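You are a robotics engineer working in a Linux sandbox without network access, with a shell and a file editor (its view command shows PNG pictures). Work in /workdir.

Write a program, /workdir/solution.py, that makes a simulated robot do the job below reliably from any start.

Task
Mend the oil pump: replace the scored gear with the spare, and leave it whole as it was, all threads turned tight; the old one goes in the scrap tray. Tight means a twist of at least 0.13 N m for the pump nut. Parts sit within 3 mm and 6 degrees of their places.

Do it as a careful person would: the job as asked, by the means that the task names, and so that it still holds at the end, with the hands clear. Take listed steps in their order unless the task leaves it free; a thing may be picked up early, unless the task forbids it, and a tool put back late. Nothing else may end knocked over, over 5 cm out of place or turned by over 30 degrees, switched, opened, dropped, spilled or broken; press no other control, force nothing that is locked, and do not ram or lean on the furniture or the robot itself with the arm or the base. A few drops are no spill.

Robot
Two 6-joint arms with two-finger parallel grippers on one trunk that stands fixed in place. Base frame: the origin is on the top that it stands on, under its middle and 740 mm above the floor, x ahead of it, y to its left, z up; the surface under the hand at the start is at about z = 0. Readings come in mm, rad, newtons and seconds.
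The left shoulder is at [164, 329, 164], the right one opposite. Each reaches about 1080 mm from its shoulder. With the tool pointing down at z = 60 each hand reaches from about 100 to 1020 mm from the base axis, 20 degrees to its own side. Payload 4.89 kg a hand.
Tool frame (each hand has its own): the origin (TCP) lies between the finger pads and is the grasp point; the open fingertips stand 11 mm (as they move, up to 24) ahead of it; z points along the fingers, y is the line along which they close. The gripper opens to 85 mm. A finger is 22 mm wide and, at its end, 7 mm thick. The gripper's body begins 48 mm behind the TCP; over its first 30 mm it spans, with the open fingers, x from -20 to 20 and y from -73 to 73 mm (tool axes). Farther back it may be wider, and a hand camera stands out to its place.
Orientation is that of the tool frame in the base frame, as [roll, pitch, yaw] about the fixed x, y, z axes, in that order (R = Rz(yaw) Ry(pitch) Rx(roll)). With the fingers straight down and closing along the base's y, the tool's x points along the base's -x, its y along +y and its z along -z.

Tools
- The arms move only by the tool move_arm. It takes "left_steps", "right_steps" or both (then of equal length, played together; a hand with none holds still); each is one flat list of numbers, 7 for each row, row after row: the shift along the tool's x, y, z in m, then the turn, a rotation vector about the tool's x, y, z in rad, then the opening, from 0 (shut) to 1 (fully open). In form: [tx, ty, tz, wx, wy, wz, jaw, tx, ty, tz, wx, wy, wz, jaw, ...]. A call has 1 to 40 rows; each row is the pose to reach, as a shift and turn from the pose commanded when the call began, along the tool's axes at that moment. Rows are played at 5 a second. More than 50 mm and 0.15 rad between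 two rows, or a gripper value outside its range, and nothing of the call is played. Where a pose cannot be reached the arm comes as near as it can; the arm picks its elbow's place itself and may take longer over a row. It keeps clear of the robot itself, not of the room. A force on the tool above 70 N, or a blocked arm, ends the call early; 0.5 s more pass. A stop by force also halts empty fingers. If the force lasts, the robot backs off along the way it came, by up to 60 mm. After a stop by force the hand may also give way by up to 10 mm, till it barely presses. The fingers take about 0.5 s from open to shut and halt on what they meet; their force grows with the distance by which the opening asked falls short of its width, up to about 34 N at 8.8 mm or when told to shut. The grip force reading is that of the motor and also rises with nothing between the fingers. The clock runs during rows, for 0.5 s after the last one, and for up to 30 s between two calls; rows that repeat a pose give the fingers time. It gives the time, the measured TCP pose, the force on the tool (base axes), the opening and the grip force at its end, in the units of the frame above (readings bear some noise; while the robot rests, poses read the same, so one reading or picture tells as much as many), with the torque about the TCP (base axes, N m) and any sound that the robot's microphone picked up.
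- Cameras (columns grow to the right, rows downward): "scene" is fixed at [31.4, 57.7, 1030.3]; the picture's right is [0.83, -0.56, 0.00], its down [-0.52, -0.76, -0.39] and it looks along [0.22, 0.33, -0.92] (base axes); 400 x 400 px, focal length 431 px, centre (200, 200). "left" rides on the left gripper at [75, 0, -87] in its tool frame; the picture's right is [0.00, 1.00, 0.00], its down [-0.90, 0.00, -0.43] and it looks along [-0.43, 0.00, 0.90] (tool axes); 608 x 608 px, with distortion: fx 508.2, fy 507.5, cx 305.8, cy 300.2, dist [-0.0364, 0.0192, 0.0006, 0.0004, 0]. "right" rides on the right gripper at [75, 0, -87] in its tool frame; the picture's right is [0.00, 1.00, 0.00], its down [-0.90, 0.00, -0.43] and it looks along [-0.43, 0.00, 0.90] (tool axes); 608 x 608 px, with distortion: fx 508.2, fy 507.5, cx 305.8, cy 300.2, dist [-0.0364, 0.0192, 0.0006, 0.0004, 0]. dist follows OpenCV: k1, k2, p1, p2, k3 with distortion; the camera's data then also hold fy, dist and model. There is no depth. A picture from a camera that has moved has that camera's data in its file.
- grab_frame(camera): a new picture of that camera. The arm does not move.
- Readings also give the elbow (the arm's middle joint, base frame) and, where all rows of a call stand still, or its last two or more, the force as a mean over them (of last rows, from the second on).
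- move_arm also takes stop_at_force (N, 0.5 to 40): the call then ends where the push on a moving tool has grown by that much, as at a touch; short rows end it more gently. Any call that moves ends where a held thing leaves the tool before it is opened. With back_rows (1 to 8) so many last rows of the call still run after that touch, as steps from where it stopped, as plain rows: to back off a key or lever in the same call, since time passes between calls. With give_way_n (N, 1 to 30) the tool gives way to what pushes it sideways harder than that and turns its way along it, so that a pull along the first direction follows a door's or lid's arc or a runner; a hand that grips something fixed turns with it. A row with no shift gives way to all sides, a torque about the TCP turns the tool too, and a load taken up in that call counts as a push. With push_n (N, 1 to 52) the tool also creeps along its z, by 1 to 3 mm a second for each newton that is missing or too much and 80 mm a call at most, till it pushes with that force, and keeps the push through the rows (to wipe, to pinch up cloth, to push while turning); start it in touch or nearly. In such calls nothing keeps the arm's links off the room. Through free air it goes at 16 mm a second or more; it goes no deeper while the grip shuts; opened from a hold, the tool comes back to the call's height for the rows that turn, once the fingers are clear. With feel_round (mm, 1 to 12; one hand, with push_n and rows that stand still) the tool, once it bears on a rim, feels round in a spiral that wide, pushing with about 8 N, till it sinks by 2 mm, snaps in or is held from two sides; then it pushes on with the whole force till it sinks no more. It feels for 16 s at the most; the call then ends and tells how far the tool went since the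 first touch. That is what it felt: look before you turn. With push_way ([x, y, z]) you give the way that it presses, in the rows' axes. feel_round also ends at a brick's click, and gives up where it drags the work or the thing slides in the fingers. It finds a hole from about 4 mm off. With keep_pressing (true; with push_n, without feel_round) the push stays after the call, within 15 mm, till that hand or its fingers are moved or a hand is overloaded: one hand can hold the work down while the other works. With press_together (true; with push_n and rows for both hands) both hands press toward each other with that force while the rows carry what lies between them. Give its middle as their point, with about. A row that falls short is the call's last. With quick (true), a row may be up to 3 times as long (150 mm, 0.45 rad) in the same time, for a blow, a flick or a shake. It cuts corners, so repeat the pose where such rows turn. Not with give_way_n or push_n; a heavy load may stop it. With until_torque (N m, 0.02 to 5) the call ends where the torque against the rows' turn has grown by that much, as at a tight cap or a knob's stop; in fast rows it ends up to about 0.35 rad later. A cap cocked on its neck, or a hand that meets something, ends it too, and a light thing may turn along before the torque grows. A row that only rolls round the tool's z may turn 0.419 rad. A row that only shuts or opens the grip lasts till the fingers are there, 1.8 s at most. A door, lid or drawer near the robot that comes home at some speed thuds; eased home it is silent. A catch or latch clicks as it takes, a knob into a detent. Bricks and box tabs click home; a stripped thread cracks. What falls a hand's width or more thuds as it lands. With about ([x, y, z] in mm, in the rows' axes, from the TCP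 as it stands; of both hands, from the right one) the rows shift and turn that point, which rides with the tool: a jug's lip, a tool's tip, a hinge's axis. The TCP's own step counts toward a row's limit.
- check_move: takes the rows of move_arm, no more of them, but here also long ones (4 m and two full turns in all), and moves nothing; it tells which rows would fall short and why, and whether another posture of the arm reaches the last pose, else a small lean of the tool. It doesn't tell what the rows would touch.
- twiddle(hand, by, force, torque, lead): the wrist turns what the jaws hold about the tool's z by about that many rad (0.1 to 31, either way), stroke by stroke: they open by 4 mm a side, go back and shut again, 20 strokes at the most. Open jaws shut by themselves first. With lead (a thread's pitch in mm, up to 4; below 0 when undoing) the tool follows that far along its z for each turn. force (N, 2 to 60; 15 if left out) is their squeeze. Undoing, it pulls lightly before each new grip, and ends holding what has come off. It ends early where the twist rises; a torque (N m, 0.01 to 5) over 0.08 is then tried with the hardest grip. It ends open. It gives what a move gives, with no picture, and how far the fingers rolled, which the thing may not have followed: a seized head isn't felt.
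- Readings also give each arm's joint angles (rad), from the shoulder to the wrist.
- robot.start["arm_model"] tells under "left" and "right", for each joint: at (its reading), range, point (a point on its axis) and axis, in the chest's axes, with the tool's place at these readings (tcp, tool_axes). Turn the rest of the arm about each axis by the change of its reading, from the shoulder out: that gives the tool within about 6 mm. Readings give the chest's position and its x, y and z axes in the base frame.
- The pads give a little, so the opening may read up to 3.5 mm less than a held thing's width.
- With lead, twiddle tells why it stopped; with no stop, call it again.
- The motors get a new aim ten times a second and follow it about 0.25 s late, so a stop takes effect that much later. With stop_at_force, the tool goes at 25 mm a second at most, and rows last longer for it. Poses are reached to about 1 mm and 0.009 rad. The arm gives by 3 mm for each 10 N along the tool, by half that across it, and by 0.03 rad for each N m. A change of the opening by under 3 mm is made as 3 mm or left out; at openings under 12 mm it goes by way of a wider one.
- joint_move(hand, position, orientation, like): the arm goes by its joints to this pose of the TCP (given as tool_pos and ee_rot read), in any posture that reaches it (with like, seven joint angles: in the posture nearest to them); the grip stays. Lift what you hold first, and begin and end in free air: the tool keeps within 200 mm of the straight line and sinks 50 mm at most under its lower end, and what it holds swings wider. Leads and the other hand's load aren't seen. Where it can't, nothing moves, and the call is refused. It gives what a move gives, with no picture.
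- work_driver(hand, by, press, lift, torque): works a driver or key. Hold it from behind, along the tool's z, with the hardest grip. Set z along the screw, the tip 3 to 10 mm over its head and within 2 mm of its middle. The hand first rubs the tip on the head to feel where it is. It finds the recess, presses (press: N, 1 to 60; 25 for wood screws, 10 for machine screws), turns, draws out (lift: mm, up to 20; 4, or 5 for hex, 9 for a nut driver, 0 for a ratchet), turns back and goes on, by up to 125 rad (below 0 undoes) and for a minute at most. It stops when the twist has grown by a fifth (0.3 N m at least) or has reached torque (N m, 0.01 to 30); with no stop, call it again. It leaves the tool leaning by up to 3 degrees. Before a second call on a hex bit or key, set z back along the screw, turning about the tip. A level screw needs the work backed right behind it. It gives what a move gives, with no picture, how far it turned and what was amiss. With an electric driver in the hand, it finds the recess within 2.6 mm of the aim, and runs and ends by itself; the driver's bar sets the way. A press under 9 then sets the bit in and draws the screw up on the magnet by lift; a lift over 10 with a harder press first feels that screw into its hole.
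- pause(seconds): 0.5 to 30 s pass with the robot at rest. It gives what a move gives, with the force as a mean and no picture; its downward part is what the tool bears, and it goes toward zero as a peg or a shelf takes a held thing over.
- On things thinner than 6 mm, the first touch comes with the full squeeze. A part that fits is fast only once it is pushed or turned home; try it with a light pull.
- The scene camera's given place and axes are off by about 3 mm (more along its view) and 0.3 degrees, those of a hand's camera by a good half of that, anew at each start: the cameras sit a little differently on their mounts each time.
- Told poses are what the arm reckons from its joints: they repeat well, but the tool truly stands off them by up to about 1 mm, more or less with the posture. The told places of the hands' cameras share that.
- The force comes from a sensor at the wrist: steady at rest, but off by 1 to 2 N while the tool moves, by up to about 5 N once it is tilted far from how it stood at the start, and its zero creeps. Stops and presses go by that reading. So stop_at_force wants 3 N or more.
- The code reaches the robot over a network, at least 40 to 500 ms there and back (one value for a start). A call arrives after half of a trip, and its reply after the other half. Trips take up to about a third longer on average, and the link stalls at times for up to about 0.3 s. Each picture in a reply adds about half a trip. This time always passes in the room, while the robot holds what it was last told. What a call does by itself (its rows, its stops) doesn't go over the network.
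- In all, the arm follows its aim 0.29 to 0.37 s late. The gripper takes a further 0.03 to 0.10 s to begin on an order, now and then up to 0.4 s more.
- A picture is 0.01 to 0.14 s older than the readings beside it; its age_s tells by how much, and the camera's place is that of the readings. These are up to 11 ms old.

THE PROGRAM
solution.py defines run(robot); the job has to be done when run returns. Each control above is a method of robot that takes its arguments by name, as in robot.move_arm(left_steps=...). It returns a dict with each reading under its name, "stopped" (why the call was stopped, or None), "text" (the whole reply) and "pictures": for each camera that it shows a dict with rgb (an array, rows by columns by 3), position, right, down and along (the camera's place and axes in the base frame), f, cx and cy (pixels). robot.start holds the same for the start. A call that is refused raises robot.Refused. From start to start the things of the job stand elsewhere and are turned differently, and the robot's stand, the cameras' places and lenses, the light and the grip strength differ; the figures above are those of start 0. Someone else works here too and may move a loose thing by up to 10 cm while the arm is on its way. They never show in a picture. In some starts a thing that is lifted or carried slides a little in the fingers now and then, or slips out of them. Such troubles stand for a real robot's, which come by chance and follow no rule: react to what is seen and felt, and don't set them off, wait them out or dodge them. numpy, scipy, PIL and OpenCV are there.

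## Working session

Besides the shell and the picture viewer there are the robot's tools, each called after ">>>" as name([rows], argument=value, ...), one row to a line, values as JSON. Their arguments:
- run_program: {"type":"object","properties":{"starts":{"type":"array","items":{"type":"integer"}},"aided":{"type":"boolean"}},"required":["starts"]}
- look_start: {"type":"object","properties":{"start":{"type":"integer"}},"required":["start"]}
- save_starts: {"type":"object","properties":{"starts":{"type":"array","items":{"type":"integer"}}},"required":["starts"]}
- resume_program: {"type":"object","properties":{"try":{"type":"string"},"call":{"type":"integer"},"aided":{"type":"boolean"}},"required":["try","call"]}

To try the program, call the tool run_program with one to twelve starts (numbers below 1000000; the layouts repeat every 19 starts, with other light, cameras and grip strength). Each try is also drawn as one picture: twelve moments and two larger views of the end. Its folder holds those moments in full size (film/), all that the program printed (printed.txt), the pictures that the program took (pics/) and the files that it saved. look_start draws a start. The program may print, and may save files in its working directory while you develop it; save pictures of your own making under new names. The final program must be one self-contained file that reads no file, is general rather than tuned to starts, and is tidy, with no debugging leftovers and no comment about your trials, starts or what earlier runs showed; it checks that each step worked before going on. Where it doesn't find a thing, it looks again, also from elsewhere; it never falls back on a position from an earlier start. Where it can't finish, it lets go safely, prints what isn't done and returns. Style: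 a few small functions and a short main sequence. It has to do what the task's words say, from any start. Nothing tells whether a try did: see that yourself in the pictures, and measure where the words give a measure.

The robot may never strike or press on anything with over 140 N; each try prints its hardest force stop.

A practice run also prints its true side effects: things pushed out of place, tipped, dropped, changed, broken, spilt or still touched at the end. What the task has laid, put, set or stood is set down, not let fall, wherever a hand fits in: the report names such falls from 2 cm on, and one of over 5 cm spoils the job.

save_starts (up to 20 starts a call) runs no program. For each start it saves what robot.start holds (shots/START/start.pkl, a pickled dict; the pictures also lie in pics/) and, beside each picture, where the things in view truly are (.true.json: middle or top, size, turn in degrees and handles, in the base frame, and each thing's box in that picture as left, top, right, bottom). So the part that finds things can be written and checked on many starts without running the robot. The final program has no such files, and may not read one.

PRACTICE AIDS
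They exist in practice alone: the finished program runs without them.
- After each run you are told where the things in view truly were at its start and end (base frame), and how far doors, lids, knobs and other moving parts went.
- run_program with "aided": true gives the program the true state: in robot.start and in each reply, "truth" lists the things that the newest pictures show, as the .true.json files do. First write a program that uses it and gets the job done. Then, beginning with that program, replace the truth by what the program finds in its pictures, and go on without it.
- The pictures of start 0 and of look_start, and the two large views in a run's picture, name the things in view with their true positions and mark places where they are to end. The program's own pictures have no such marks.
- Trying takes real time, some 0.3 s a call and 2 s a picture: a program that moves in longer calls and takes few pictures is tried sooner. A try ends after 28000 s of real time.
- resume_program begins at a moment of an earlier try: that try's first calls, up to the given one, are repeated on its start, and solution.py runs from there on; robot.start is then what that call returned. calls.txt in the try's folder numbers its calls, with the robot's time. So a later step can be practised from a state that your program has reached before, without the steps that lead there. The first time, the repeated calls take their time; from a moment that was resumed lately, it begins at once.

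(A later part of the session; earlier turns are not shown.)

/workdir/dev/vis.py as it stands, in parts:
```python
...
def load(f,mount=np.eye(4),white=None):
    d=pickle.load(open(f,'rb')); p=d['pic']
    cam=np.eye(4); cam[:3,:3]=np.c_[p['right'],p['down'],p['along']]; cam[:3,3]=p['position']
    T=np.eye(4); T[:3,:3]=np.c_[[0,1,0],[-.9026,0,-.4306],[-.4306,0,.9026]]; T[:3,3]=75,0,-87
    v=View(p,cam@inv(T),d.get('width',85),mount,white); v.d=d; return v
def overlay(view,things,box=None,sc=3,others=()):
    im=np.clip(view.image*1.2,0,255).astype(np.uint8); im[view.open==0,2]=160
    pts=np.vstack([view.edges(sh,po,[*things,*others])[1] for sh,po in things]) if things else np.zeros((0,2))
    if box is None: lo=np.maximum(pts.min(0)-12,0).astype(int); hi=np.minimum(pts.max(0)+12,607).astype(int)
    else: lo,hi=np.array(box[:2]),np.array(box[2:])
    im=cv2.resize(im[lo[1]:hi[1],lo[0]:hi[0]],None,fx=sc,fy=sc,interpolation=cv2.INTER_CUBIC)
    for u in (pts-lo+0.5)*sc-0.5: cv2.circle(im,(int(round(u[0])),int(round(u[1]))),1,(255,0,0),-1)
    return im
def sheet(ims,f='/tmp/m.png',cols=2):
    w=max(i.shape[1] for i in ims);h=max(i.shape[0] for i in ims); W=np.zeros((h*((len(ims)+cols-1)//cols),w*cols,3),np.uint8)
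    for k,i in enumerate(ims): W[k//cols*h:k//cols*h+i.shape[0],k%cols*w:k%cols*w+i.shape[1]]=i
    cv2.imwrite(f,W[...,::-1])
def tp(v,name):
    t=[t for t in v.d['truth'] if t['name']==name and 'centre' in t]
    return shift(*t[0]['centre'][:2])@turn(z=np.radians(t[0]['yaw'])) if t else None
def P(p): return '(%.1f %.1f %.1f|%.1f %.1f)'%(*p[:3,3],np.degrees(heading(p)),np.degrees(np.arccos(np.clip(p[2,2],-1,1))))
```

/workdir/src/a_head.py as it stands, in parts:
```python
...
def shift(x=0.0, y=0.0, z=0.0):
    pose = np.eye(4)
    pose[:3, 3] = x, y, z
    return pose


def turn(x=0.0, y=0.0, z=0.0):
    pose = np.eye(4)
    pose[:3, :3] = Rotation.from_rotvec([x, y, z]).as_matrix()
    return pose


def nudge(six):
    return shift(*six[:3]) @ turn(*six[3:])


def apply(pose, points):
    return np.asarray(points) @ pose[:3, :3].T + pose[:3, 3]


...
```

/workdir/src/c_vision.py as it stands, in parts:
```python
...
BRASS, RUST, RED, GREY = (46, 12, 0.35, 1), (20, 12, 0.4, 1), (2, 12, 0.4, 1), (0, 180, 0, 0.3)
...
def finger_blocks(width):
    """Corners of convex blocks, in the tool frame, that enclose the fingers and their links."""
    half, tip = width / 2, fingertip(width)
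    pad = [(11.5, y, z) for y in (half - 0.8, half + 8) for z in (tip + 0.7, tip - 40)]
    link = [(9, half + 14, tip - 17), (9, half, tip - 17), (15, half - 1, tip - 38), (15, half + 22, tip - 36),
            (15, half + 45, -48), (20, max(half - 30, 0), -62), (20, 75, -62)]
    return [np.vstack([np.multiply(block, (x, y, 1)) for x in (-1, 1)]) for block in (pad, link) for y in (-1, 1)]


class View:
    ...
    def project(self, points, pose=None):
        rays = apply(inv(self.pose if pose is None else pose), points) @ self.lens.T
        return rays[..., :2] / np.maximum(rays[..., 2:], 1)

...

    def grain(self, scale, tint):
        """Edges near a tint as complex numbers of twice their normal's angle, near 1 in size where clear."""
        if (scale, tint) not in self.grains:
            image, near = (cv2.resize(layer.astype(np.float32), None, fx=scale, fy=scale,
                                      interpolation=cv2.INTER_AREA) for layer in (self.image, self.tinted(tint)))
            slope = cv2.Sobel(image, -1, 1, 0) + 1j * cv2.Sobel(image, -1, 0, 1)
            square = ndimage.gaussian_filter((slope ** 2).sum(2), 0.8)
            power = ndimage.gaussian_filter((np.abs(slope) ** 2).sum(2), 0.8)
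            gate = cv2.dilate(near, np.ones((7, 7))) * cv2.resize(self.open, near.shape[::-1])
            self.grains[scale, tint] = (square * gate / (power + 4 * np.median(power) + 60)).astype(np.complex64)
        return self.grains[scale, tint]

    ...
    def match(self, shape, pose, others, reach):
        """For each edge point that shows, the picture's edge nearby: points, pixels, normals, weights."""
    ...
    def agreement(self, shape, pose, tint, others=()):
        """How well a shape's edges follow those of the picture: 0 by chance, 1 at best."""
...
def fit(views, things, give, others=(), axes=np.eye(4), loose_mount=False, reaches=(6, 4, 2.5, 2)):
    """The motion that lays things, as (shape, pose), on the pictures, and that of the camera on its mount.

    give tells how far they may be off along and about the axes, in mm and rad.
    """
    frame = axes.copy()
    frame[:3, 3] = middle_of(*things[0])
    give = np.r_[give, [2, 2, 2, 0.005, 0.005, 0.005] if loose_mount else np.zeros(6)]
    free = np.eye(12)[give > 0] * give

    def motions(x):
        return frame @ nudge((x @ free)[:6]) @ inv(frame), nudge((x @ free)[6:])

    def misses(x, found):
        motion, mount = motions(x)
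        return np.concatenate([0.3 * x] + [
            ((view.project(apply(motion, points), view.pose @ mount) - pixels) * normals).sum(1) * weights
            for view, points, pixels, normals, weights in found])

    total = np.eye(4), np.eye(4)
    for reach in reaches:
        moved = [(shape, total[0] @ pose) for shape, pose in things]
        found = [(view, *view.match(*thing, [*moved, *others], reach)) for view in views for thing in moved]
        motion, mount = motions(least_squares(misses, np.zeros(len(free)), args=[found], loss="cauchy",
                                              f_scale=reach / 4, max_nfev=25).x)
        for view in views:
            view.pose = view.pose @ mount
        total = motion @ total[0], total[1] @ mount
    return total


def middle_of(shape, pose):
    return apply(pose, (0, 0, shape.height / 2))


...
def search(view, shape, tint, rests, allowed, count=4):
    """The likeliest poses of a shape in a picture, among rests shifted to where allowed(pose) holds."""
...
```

View /tmp/m.png

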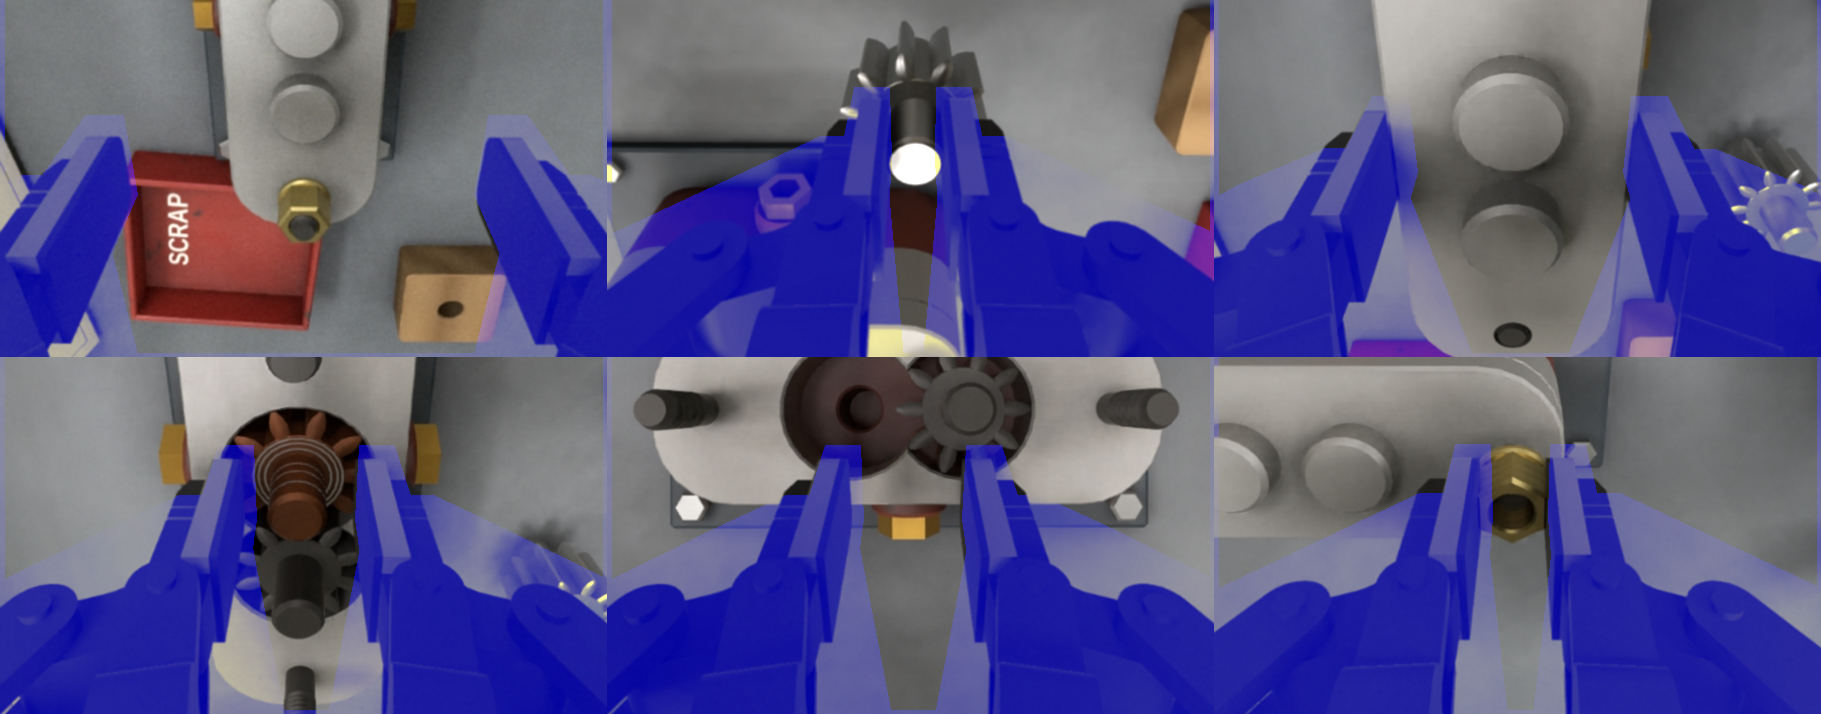

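```bash
cd /workdir && sed -i 's/link = \[(9, half + 14, tip - 17), (9, half, tip - 17), (15, half - 1, tip - 38), (15, half + 22, tip - 36),/link = [(9, half + 15, tip - 13), (9, half, tip - 13), (14, half, tip - 40), (14, half + 20, tip - 36),/' src/c_vision.py && cat > dev/t4.py <<'E'
exec(open('/workdir/dev/vis.py').read())
ims=[]
anyw=lambda p,s:True
def closed(Q): return [(BODY,Q),(PLATE,Q@shift(z=PLATE_Z))]+[(NUT,Q@shift(x,0,NUT_Z)) for x in (-STUD_X,STUD_X)]
mounts={}
for s in (2,3,6,9,10,12,13,15,17,18):
  v=load(f'/workdir/runs/013_start{s}/sv0.pkl'); white=v.white
  vs=[load(f'/workdir/runs/013_start{s}/c{k}.pkl',white=white) for k in range(5)]
  Q=tp(vs[0],'pump end plate'); t=time.time()
  m,M=fit(vs,closed(Q),(3,3,0,0,0,.03),loose_mount=True,reaches=(8,6,4,3,2,2)); Q=m@Q; mounts[s]=(M,white,Q)
  print(s,P(Q),P(M),'%.1fs'%(time.time()-t),[' '.join('%.2f'%v.agreement(*th,tint,closed(Q)[:0]) for th,tint in zip(closed(Q),(GREY,GREY,BRASS,BRASS))) for v in vs[:2]])
  for k in range(3):
    v=load(f'/workdir/runs/013_start{s}/sv{k}.pkl',M,white)
    out=f'   sv{k}'
    for nm,sh,tint,per,z in (('spare',GEAR,GREY,TOOTH,0),):
        r=search(v,sh,tint,[shift(z=z)@turn(z=a) for a in np.arange(0,per-.01,per/round(per/.09))],anyw,6); T=tp(v,nm)
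        for i,(sc,p) in enumerate(r):
            p=fit([v],[(sh,p)],(2,2,0,0,0,.1),reaches=(2,1.5))[0]@p
            good=T is not None and np.linalg.norm((p-T)[:2,3])<12
            out+=' %.2f>%.2f%s'%(sc,v.agreement(sh,p,tint),'*' if good else ' ')
            if s in(2,9,18) and i<3: c=v.project(middle_of(sh,p)).astype(int).clip(35,570); ims.append(overlay(v,[(sh,p)] if 0 else [],(*(c-35),*(c+35)),3))
    print(out)
pickle.dump(mounts,open('/workdir/dev/mounts.pkl','wb'))
sheet(ims,cols=9)
E
python3 dev/t4.py
```

```text
2 (350.4 55.7 -0.0|-92.0 0.0) (3.0 -2.9 -1.0|1.6 0.8) 1.0s ['0.42 0.75 0.71 0.73', '0.42 0.73 0.72 0.78']
   sv0 0.31>0.35* 0.22>0.15  0.22>0.16  0.21>0.16  0.21>0.24  0.21>0.18 
   sv1 0.45>0.41* 0.27>0.19  0.27>0.25  0.27>0.22  0.27>0.24  0.27>0.23 
   sv2 0.27>0.27* 0.24>0.21  0.21>0.18  0.21>0.16  0.20>0.17  0.19>0.19 
3 (351.0 55.2 0.0|-89.7 0.0) (-0.9 1.3 1.8|-0.2 0.2) 0.9s ['0.50 0.78 0.73 0.76', '0.42 0.77 0.78 0.84']
   sv0 0.40>0.38* 0.28>0.21  0.28>0.23  0.24>0.23  0.23>0.21  0.23>0.23 
   sv1 0.52>0.54* 0.29>0.22  0.29>0.33  0.28>0.28  0.28>0.21  0.27>0.20 
   sv2 0.24>0.19  0.24>0.22  0.23>0.23  0.22>0.19  0.22>0.16  0.22>0.20 
6 (350.5 55.4 0.0|-85.0 0.0) (-8.5 -0.4 1.5|-4.6 2.2) 1.0s ['0.50 0.76 0.75 0.72', '0.44 0.78 0.79 0.87']
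   sv0 0.44>0.43  0.27>0.22  0.27>0.23  0.26>0.20  0.25>0.30  0.25>0.11*
   sv1 0.47>0.50  0.32>0.20  0.31>0.21  0.30>0.24  0.30>0.22  0.29>0.22 
   sv2 0.56>0.63* 0.24>0.20  0.24>0.16  0.24>0.26  0.24>0.21  0.23>0.23 
9 (300.4 106.1 0.0|-82.9 0.0) (-9.4 0.4 -0.7|-6.3 3.1) 1.2s ['0.47 0.74 0.72 0.68', '0.44 0.75 0.73 0.83']
   sv0 0.36>0.39  0.27>0.18  0.25>0.17  0.24>0.17  0.24>0.20  0.23>0.18 
   sv1 0.30>0.20  0.26>0.37  0.25>0.22  0.24>0.18  0.24>0.17  0.24>0.16 
   sv2 0.39>0.44* 0.27>0.22  0.27>0.30  0.26>0.20  0.26>0.22  0.25>0.22 
10 (350.6 156.3 0.0|-96.1 0.0) (9.6 0.0 -2.2|5.4 2.5) 1.3s ['0.47 0.78 0.73 0.74', '0.44 0.75 0.77 0.80']
   sv0 0.58>0.59  0.29>0.24  0.27>0.25  0.26>0.23  0.26>0.22  0.25>0.13 
   sv1 0.40>0.44* 0.30>0.27  0.29>0.20  0.26>0.17  0.26>0.17  0.25>0.18 
   sv2 0.43>0.38  0.30>0.30  0.28>0.28  0.27>0.12  0.27>0.35  0.26>0.21 
12 (249.8 54.6 0.0|-83.6 0.0) (-9.4 0.6 0.5|-5.6 2.8) 1.3s ['0.50 0.77 0.74 0.76', '0.41 0.75 0.76 0.80']
   sv0 0.47>0.51  0.26>0.20  0.25>0.23  0.24>0.14  0.24>0.18  0.23>0.24 
   sv1 0.45>0.49  0.30>0.23  0.29>0.18  0.27>0.22  0.27>0.17  0.25>0.12 
   sv2 0.40>0.36  0.26>0.19  0.26>0.20  0.23>0.21  0.22>0.18  0.21>0.20 
13 (349.5 55.7 0.0|-95.1 0.0) (6.0 -0.4 3.3|4.6 2.2) 1.2s ['0.49 0.78 0.74 0.76', '0.43 0.79 0.76 0.86']
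   sv0 0.45>0.45* 0.26>0.20  0.25>0.21  0.25>0.20  0.24>0.23  0.24>0.21 
   sv1 0.40>0.46  0.35>0.24  0.33>0.28  0.32>0.36  0.30>0.27  0.29>0.28 
   sv2 0.39>0.42* 0.26>0.22  0.23>0.17  0.23>0.17  0.23>0.22  0.22>0.05 
15 (300.2 105.8 0.0|-92.5 0.0) (5.4 1.8 -3.1|2.3 0.9) 1.5s ['0.40 0.70 0.69 0.73', '0.39 0.69 0.67 0.82']
   sv0 0.39>0.36* 0.24>0.17  0.24>0.19  0.24>0.18  0.24>0.21  0.23>0.15 
   sv1 0.57>0.62* 0.26>0.23  0.25>0.17  0.25>0.17  0.24>0.18  0.23>0.23 
   sv2 0.31>0.35  0.26>0.22  0.25>0.21  0.25>0.18  0.23>0.21  0.23>0.15 
17 (350.4 54.1 0.0|-105.3 0.0) (20.3 0.5 3.6|13.9 6.7) 1.5s ['0.36 0.71 0.69 0.74', '0.38 0.71 0.70 0.80']
   sv0 0.34>0.34  0.22>0.21  0.21>0.19  0.20>0.13  0.20>0.18  0.20>0.17 
   sv1 0.28>0.31  0.27>0.18  0.25>0.22  0.24>0.18  0.24>0.21  0.24>0.21 
   sv2 0.37>0.37  0.23>0.18  0.22>0.13  0.22>0.19  0.22>0.14  0.22>0.16 
18 (351.0 55.6 0.0|-92.7 0.0) (3.6 -0.1 1.1|2.5 1.2) 1.1s ['0.51 0.78 0.74 0.60', '0.44 0.77 0.76 0.83']
   sv0 0.31>0.24* 0.24>0.25  0.24>0.31  0.24>0.23  0.23>0.18  0.23>0.17 
   sv1 0.32>0.25  0.32>0.32* 0.30>0.23  0.29>0.35  0.29>0.26  0.29>0.21 
   sv2 0.30>0.29  0.28>0.24  0.24>0.31  0.24>0.21  0.23>0.20  0.22>0.17 
```

View /tmp/m.png

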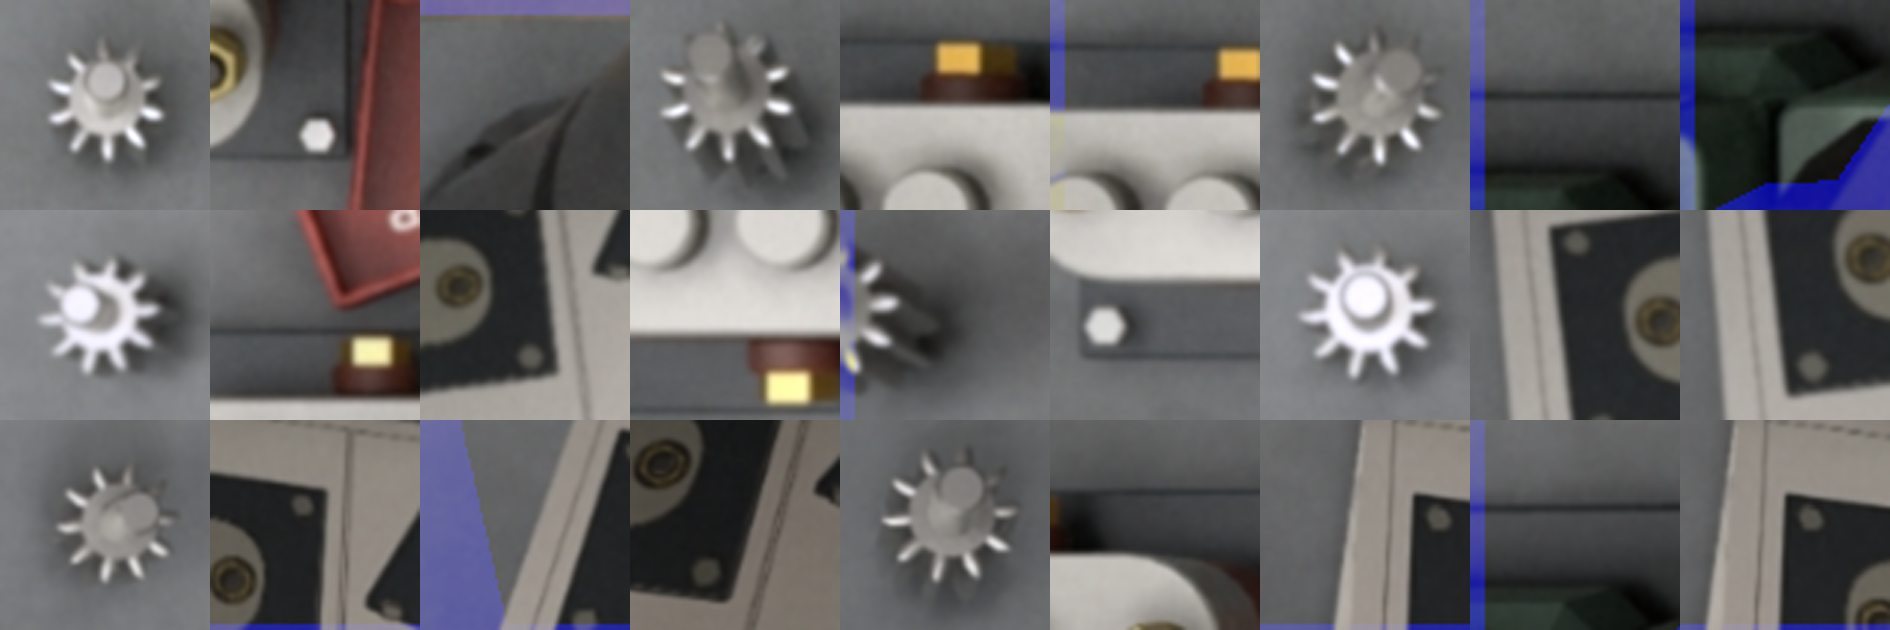

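```bash
cd /workdir && python3 - <<'E'
s=open('src/c_vision.py').read()
i=s.index('    frame = axes.copy()'); j=s.index('def middle_of')
s=s[:i]+'''    frame = axes.copy()
    frame[:3, 3] = middle_of(*things[0])
    give = np.r_[give, [2, 2, 2, 0.004, 0.004, 0.004] if loose_mount else np.zeros(6)]
    free, told = np.eye(12)[give > 0] * give, [view.pose for view in views]

    def motions(x):
        return frame @ nudge((x @ free)[:6]) @ inv(frame), nudge((x @ free)[6:])

    def misses(x, found, soft):
        motion, mount = motions(x)
        gaps = np.concatenate([((view.project(apply(motion, points), pose @ mount) - pixels) * normals).sum(1) * weights
                               for view, pose, points, pixels, normals, weights in found])
        return np.r_[np.sign(gaps) * soft * np.sqrt(np.log1p((gaps / soft) ** 2)), x]

    x = np.zeros(len(free))
    for reach in reaches:
        motion, found = motions(x)[0], []
        moved = [(shape, motion @ pose) for shape, pose in things]
        for view, pose in zip(views, told):
            for thing in moved:
                points, *rest = view.match(*thing, [*moved, *others], reach)
                found.append((view, pose, apply(inv(motion), points), *rest))
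        x = least_squares(misses, x, args=(found, reach / 4), max_nfev=20).x
        for view, pose in zip(views, told):
            view.pose = pose @ motions(x)[1]
    return motions(x)


'''+s[j:]
s=s.replace('''    def grain(self, scale, tint):''','''    def bare(self):
        """Where the picture shows the bare bench: wide stretches of smooth grey."""
        smooth = cv2.GaussianBlur(self.image, (0, 0), 1.2)
        mean = smooth.mean(2)
        plain = (np.hypot(*np.gradient(mean)) < 0.018 * mean + 0.4) & (np.ptp(smooth, axis=2) < 0.13 * mean)
        plain = ndimage.binary_opening(plain & (mean > 40) & (self.open > 0), iterations=2)
        labels = ndimage.label(plain)[0]
        return plain & (np.bincount(labels.ravel())[labels] > 0.025 * plain.size)

    def grain(self, scale, tint):''')
open('src/c_vision.py','w').write(s)
E
cat > dev/t4.py <<'E'
exec(open('/workdir/dev/vis.py').read())
ims=[]
def closed(Q): return [(BODY,Q),(PLATE,Q@shift(z=PLATE_Z))]+[(NUT,Q@shift(x,0,NUT_Z)) for x in (-STUD_X,STUD_X)]
mounts={}
for s in (2,3,6,9,10,12,13,15,17,18):
  v=load(f'/workdir/runs/013_start{s}/sv0.pkl'); white=v.white
  for names in (['c0','c1','c2','c3','c4'],['sv0','sv1','sv2','c0','c1','c2','c4'],['sv0','sv2','c1','c2','c4']):
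    vs=[load(f'/workdir/runs/013_start{s}/{k}.pkl',white=white) for k in names]
    Q=tp(vs[0],'pump end plate'); t=time.time()
    m,M=fit(vs,closed(Q),(3,3,0,0,0,.03),loose_mount=True,reaches=(8,6,4,3,2,2)); Q=m@Q; mounts[s]=(M,white,Q)
    print(s,P(Q),np.round(M[:3,3],2),np.round(Rotation.from_matrix(M[:3,:3]).as_rotvec()*1000,1),'%.1fs'%(time.time()-t))
  for k in (0,2):
    v=load(f'/workdir/runs/013_start{s}/sv{k}.pkl',M,white)
    im=np.clip(v.image*1.2,0,255).astype(np.uint8); im[v.bare(),1]+=50; ims.append(cv2.resize(im,None,fx=.55,fy=.55,interpolation=cv2.INTER_AREA))
pickle.dump(mounts,open('/workdir/dev/mounts.pkl','wb'))
sheet(ims,cols=5)
E
python3 dev/t4.py
```

```text
2 (350.4 55.7 0.0|-90.2 0.0) [ 0.59 -2.95 -0.98] [-1.4 -0.3 -0.1] 1.4s
2 (350.4 55.7 0.0|-90.0 0.0) [ 0.3  -3.14 -0.95] [-2.3  1.3 -3.1] 3.1s
2 (350.4 55.7 0.0|-90.1 0.0) [ 0.25 -3.15 -0.94] [-2.3  1.6 -2.2] 1.5s
3 (351.0 55.2 0.0|-90.0 0.0) [-0.47  1.28  1.83] [-0.8  0.7  0.5] 1.4s
3 (351.0 55.1 0.0|-90.1 0.0) [-0.21  1.16  1.81] [-1.4 -0.7  1.5] 2.5s
3 (351.0 55.1 0.0|-90.1 0.0) [-0.25  1.18  1.81] [-1.4 -0.5  2.9] 1.5s
6 (350.6 55.4 0.0|-90.1 0.0) [-1.77 -0.77  1.25] [-2.4  0.3  0.5] 1.4s
6 (350.5 55.4 0.0|-90.0 0.0) [-2.09 -0.83  1.24] [-2.8  2.1 -0.7] 2.7s
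6 (350.5 55.4 0.0|-89.9 0.0) [-2.07 -0.87  1.28] [-3.1  2.  -2.8] 1.5s
9 (300.4 106.1 0.0|-89.9 0.0) [-0.26 -0.1  -1.02] [ 0.5  1.5 -0.7] 1.3s
9 (300.4 106.0 0.0|-90.0 0.0) [-0.07 -0.44 -1.02] [-1.1  0.6  1.2] 2.5s
9 (300.4 106.0 0.0|-90.1 0.0) [-0.15 -0.44 -0.98] [-1.2  0.9  1.7] 1.4s
10 (350.5 156.4 0.0|-90.2 0.0) [ 1.66 -0.45 -2.51] [-0.7  0.   0.5] 1.4s
10 (350.5 156.4 0.0|-90.1 0.0) [ 1.57 -0.68 -2.49] [-1.7  0.5 -1.6] 2.5s
10 (350.6 156.4 0.0|-90.1 0.0) [ 1.52 -0.61 -2.48] [-1.3  0.8 -0.3] 1.5s
12 (249.8 54.7 0.0|-89.8 0.0) [-1.25  0.1   0.28] [-1.4  1.2  0.1] 1.3s
12 (249.8 54.6 0.0|-90.0 0.0) [-1.16 -0.01  0.34] [-2.   0.7  2.9] 2.7s
12 (249.8 54.6 0.0|-89.9 0.0) [-1.24 -0.04  0.36] [-2.2  1.1  2. ] 1.3s
13 (349.5 55.7 0.0|-90.0 0.0) [-0.47 -0.62  3.21] [-1.7 -0.1  0.6] 1.4s
13 (349.5 55.7 0.0|-90.0 0.0) [-0.6  -0.65  3.24] [-2.   0.5  0.4] 2.2s
13 (349.5 55.7 -0.0|-89.9 0.0) [-0.64 -0.71  3.28] [-2.2  0.8 -0.6] 1.4s
15 (300.3 105.8 0.0|-89.9 0.0) [ 2.12  1.63 -3.14] [1.  2.9 0.6] 1.5s
15 (300.3 105.8 0.0|-90.0 0.0) [ 2.12  1.3  -3.12] [-0.8  2.8  0.7] 3.0s
15 (300.2 105.8 0.0|-90.0 0.0) [ 2.1   1.36 -3.1 ] [-0.5  3.   1.8] 1.5s
17 (350.4 54.0 0.0|-90.0 0.0) [ 0.28 -1.94  2.32] [-1.7 -2.   0.2] 1.3s
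17 (350.4 54.0 0.0|-90.0 0.0) [ 0.29 -2.25  2.31] [-3.4 -2.2 -0.4] 2.5s
17 (350.4 54.1 0.0|-89.9 0.0) [ 0.31 -2.25  2.31] [-3.5 -2.3 -0.8] 1.4s
18 (351.0 55.6 0.0|-89.9 0.0) [-0.02 -0.25  1.06] [2.2 0.3 0.5] 1.3s
18 (351.0 55.5 0.0|-90.0 0.0) [ 0.03 -0.32  1.1 ] [1.9 0.1 1.6] 2.7s
18 (351.0 55.5 0.0|-90.0 0.0) [ 0.06 -0.3   1.07] [ 2.  -0.1  1.8] 1.4s
```

View /tmp/m.png

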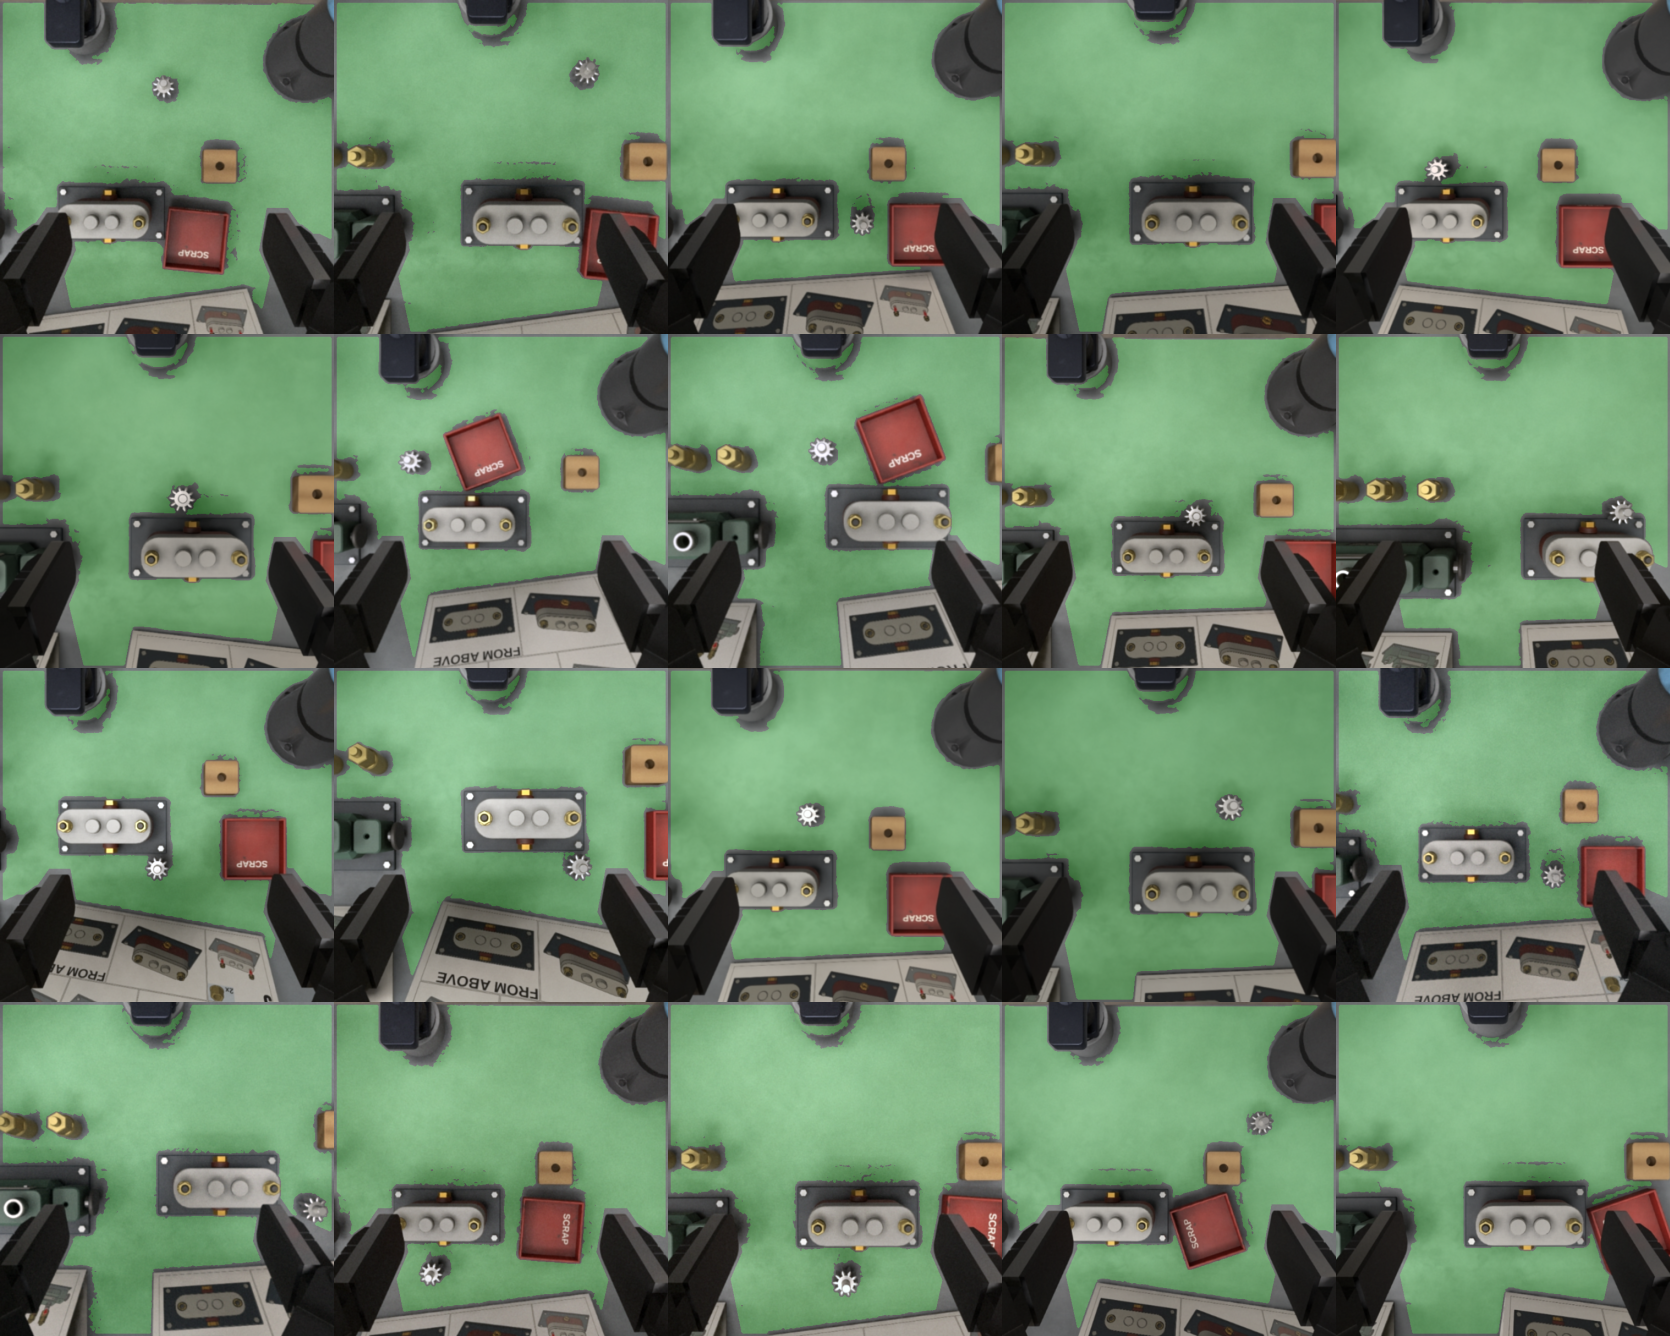

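```bash
cd /workdir && grep -h -o "STOP.*" runs/*/printed.txt | sed 's/row [0-9]*/row N/' | cut -c1-150 | sort | uniq -c | sort -rn | head -20; grep -h -i "check\|fall short\|in reach" runs/01[12]*/printed.txt | cut -c1-400 | head -5; grep -n "check_move" -A6 dev/e8.py dev/e9.py | head -30; ls runs/014_start13/pics | head; df -h /workdir | tail -1
```

```text
      7 STOP stopped in row N : the force on the tool changed by as much as was asked; the commanded po
      3 STOP stopped in row N : the held thing left the tool; the commanded pose is now the measured on
      3 STOP stopped in row N : the force on the tool changed by as much as was asked; the commanded p
      1 STOP the twist at the wrist rose to the torque asked for fingers rolled: 1.379 strokes: 3
      1 STOP the twist at the wrist rose to the torque asked for fingers rolled: 0.0 strokes: 2
      1 STOP stopped in row N : the torque grew by the amount asked; the commanded pose is now the mea
      1 STOP stopped in row N : the held thing left the tool; the commanded pose is now the measured o heard: thud
      1 STOP it has come off its thread and is still held fingers rolled: -12.915 strokes: 5 stopped: it has come off its thread and is still held
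40 380 right hand would fall short: row 1, 2, 3 (row 1: the arm would meet the other arm; short by 22.0 mm and 0.0 rad; no clear posture reaches the last pose from here) ['stopped', 'text', 'right hand would fall short', 'truth', 'pictures']
80 20 right hand would fall short: row 3 (row 3: the arm would meet the robot's body; short by 110.0 mm and 0.0 rad; no clear posture reaches the last pose from here; it does with the tool turned by [-0.262, 0.0, 0.0] rad about the base axes) ['stopped', 'text', 'right hand would fall short', 'truth', 'pictures']
80 200 every row is in reach ['stopped', 'text', 'every row is in reach', 'truth', 'pictures']
260 140 every row is in reach ['stopped', 'text', 'every row is in reach', 'truth', 'pictures']
dev/e8.py:21:            r=robot.check_move(right_steps=[float(v) for v in rows])
dev/e8.py-22-            t=r['text']
dev/e8.py-23-            if "short" in t and x==100: print(x,y,t[28:130])
dev/e8.py-24-            line+=' .' if 'short' not in t else ' X'
dev/e8.py-25-        print(x,line)
028_right.json
028_right.png
029_right.json
029_right.png
035_right.json
035_right.png
042_right.json
042_right.png
044_right.json
044_right.png
/dev/vda        252G  1.9G   80G   3% /
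```

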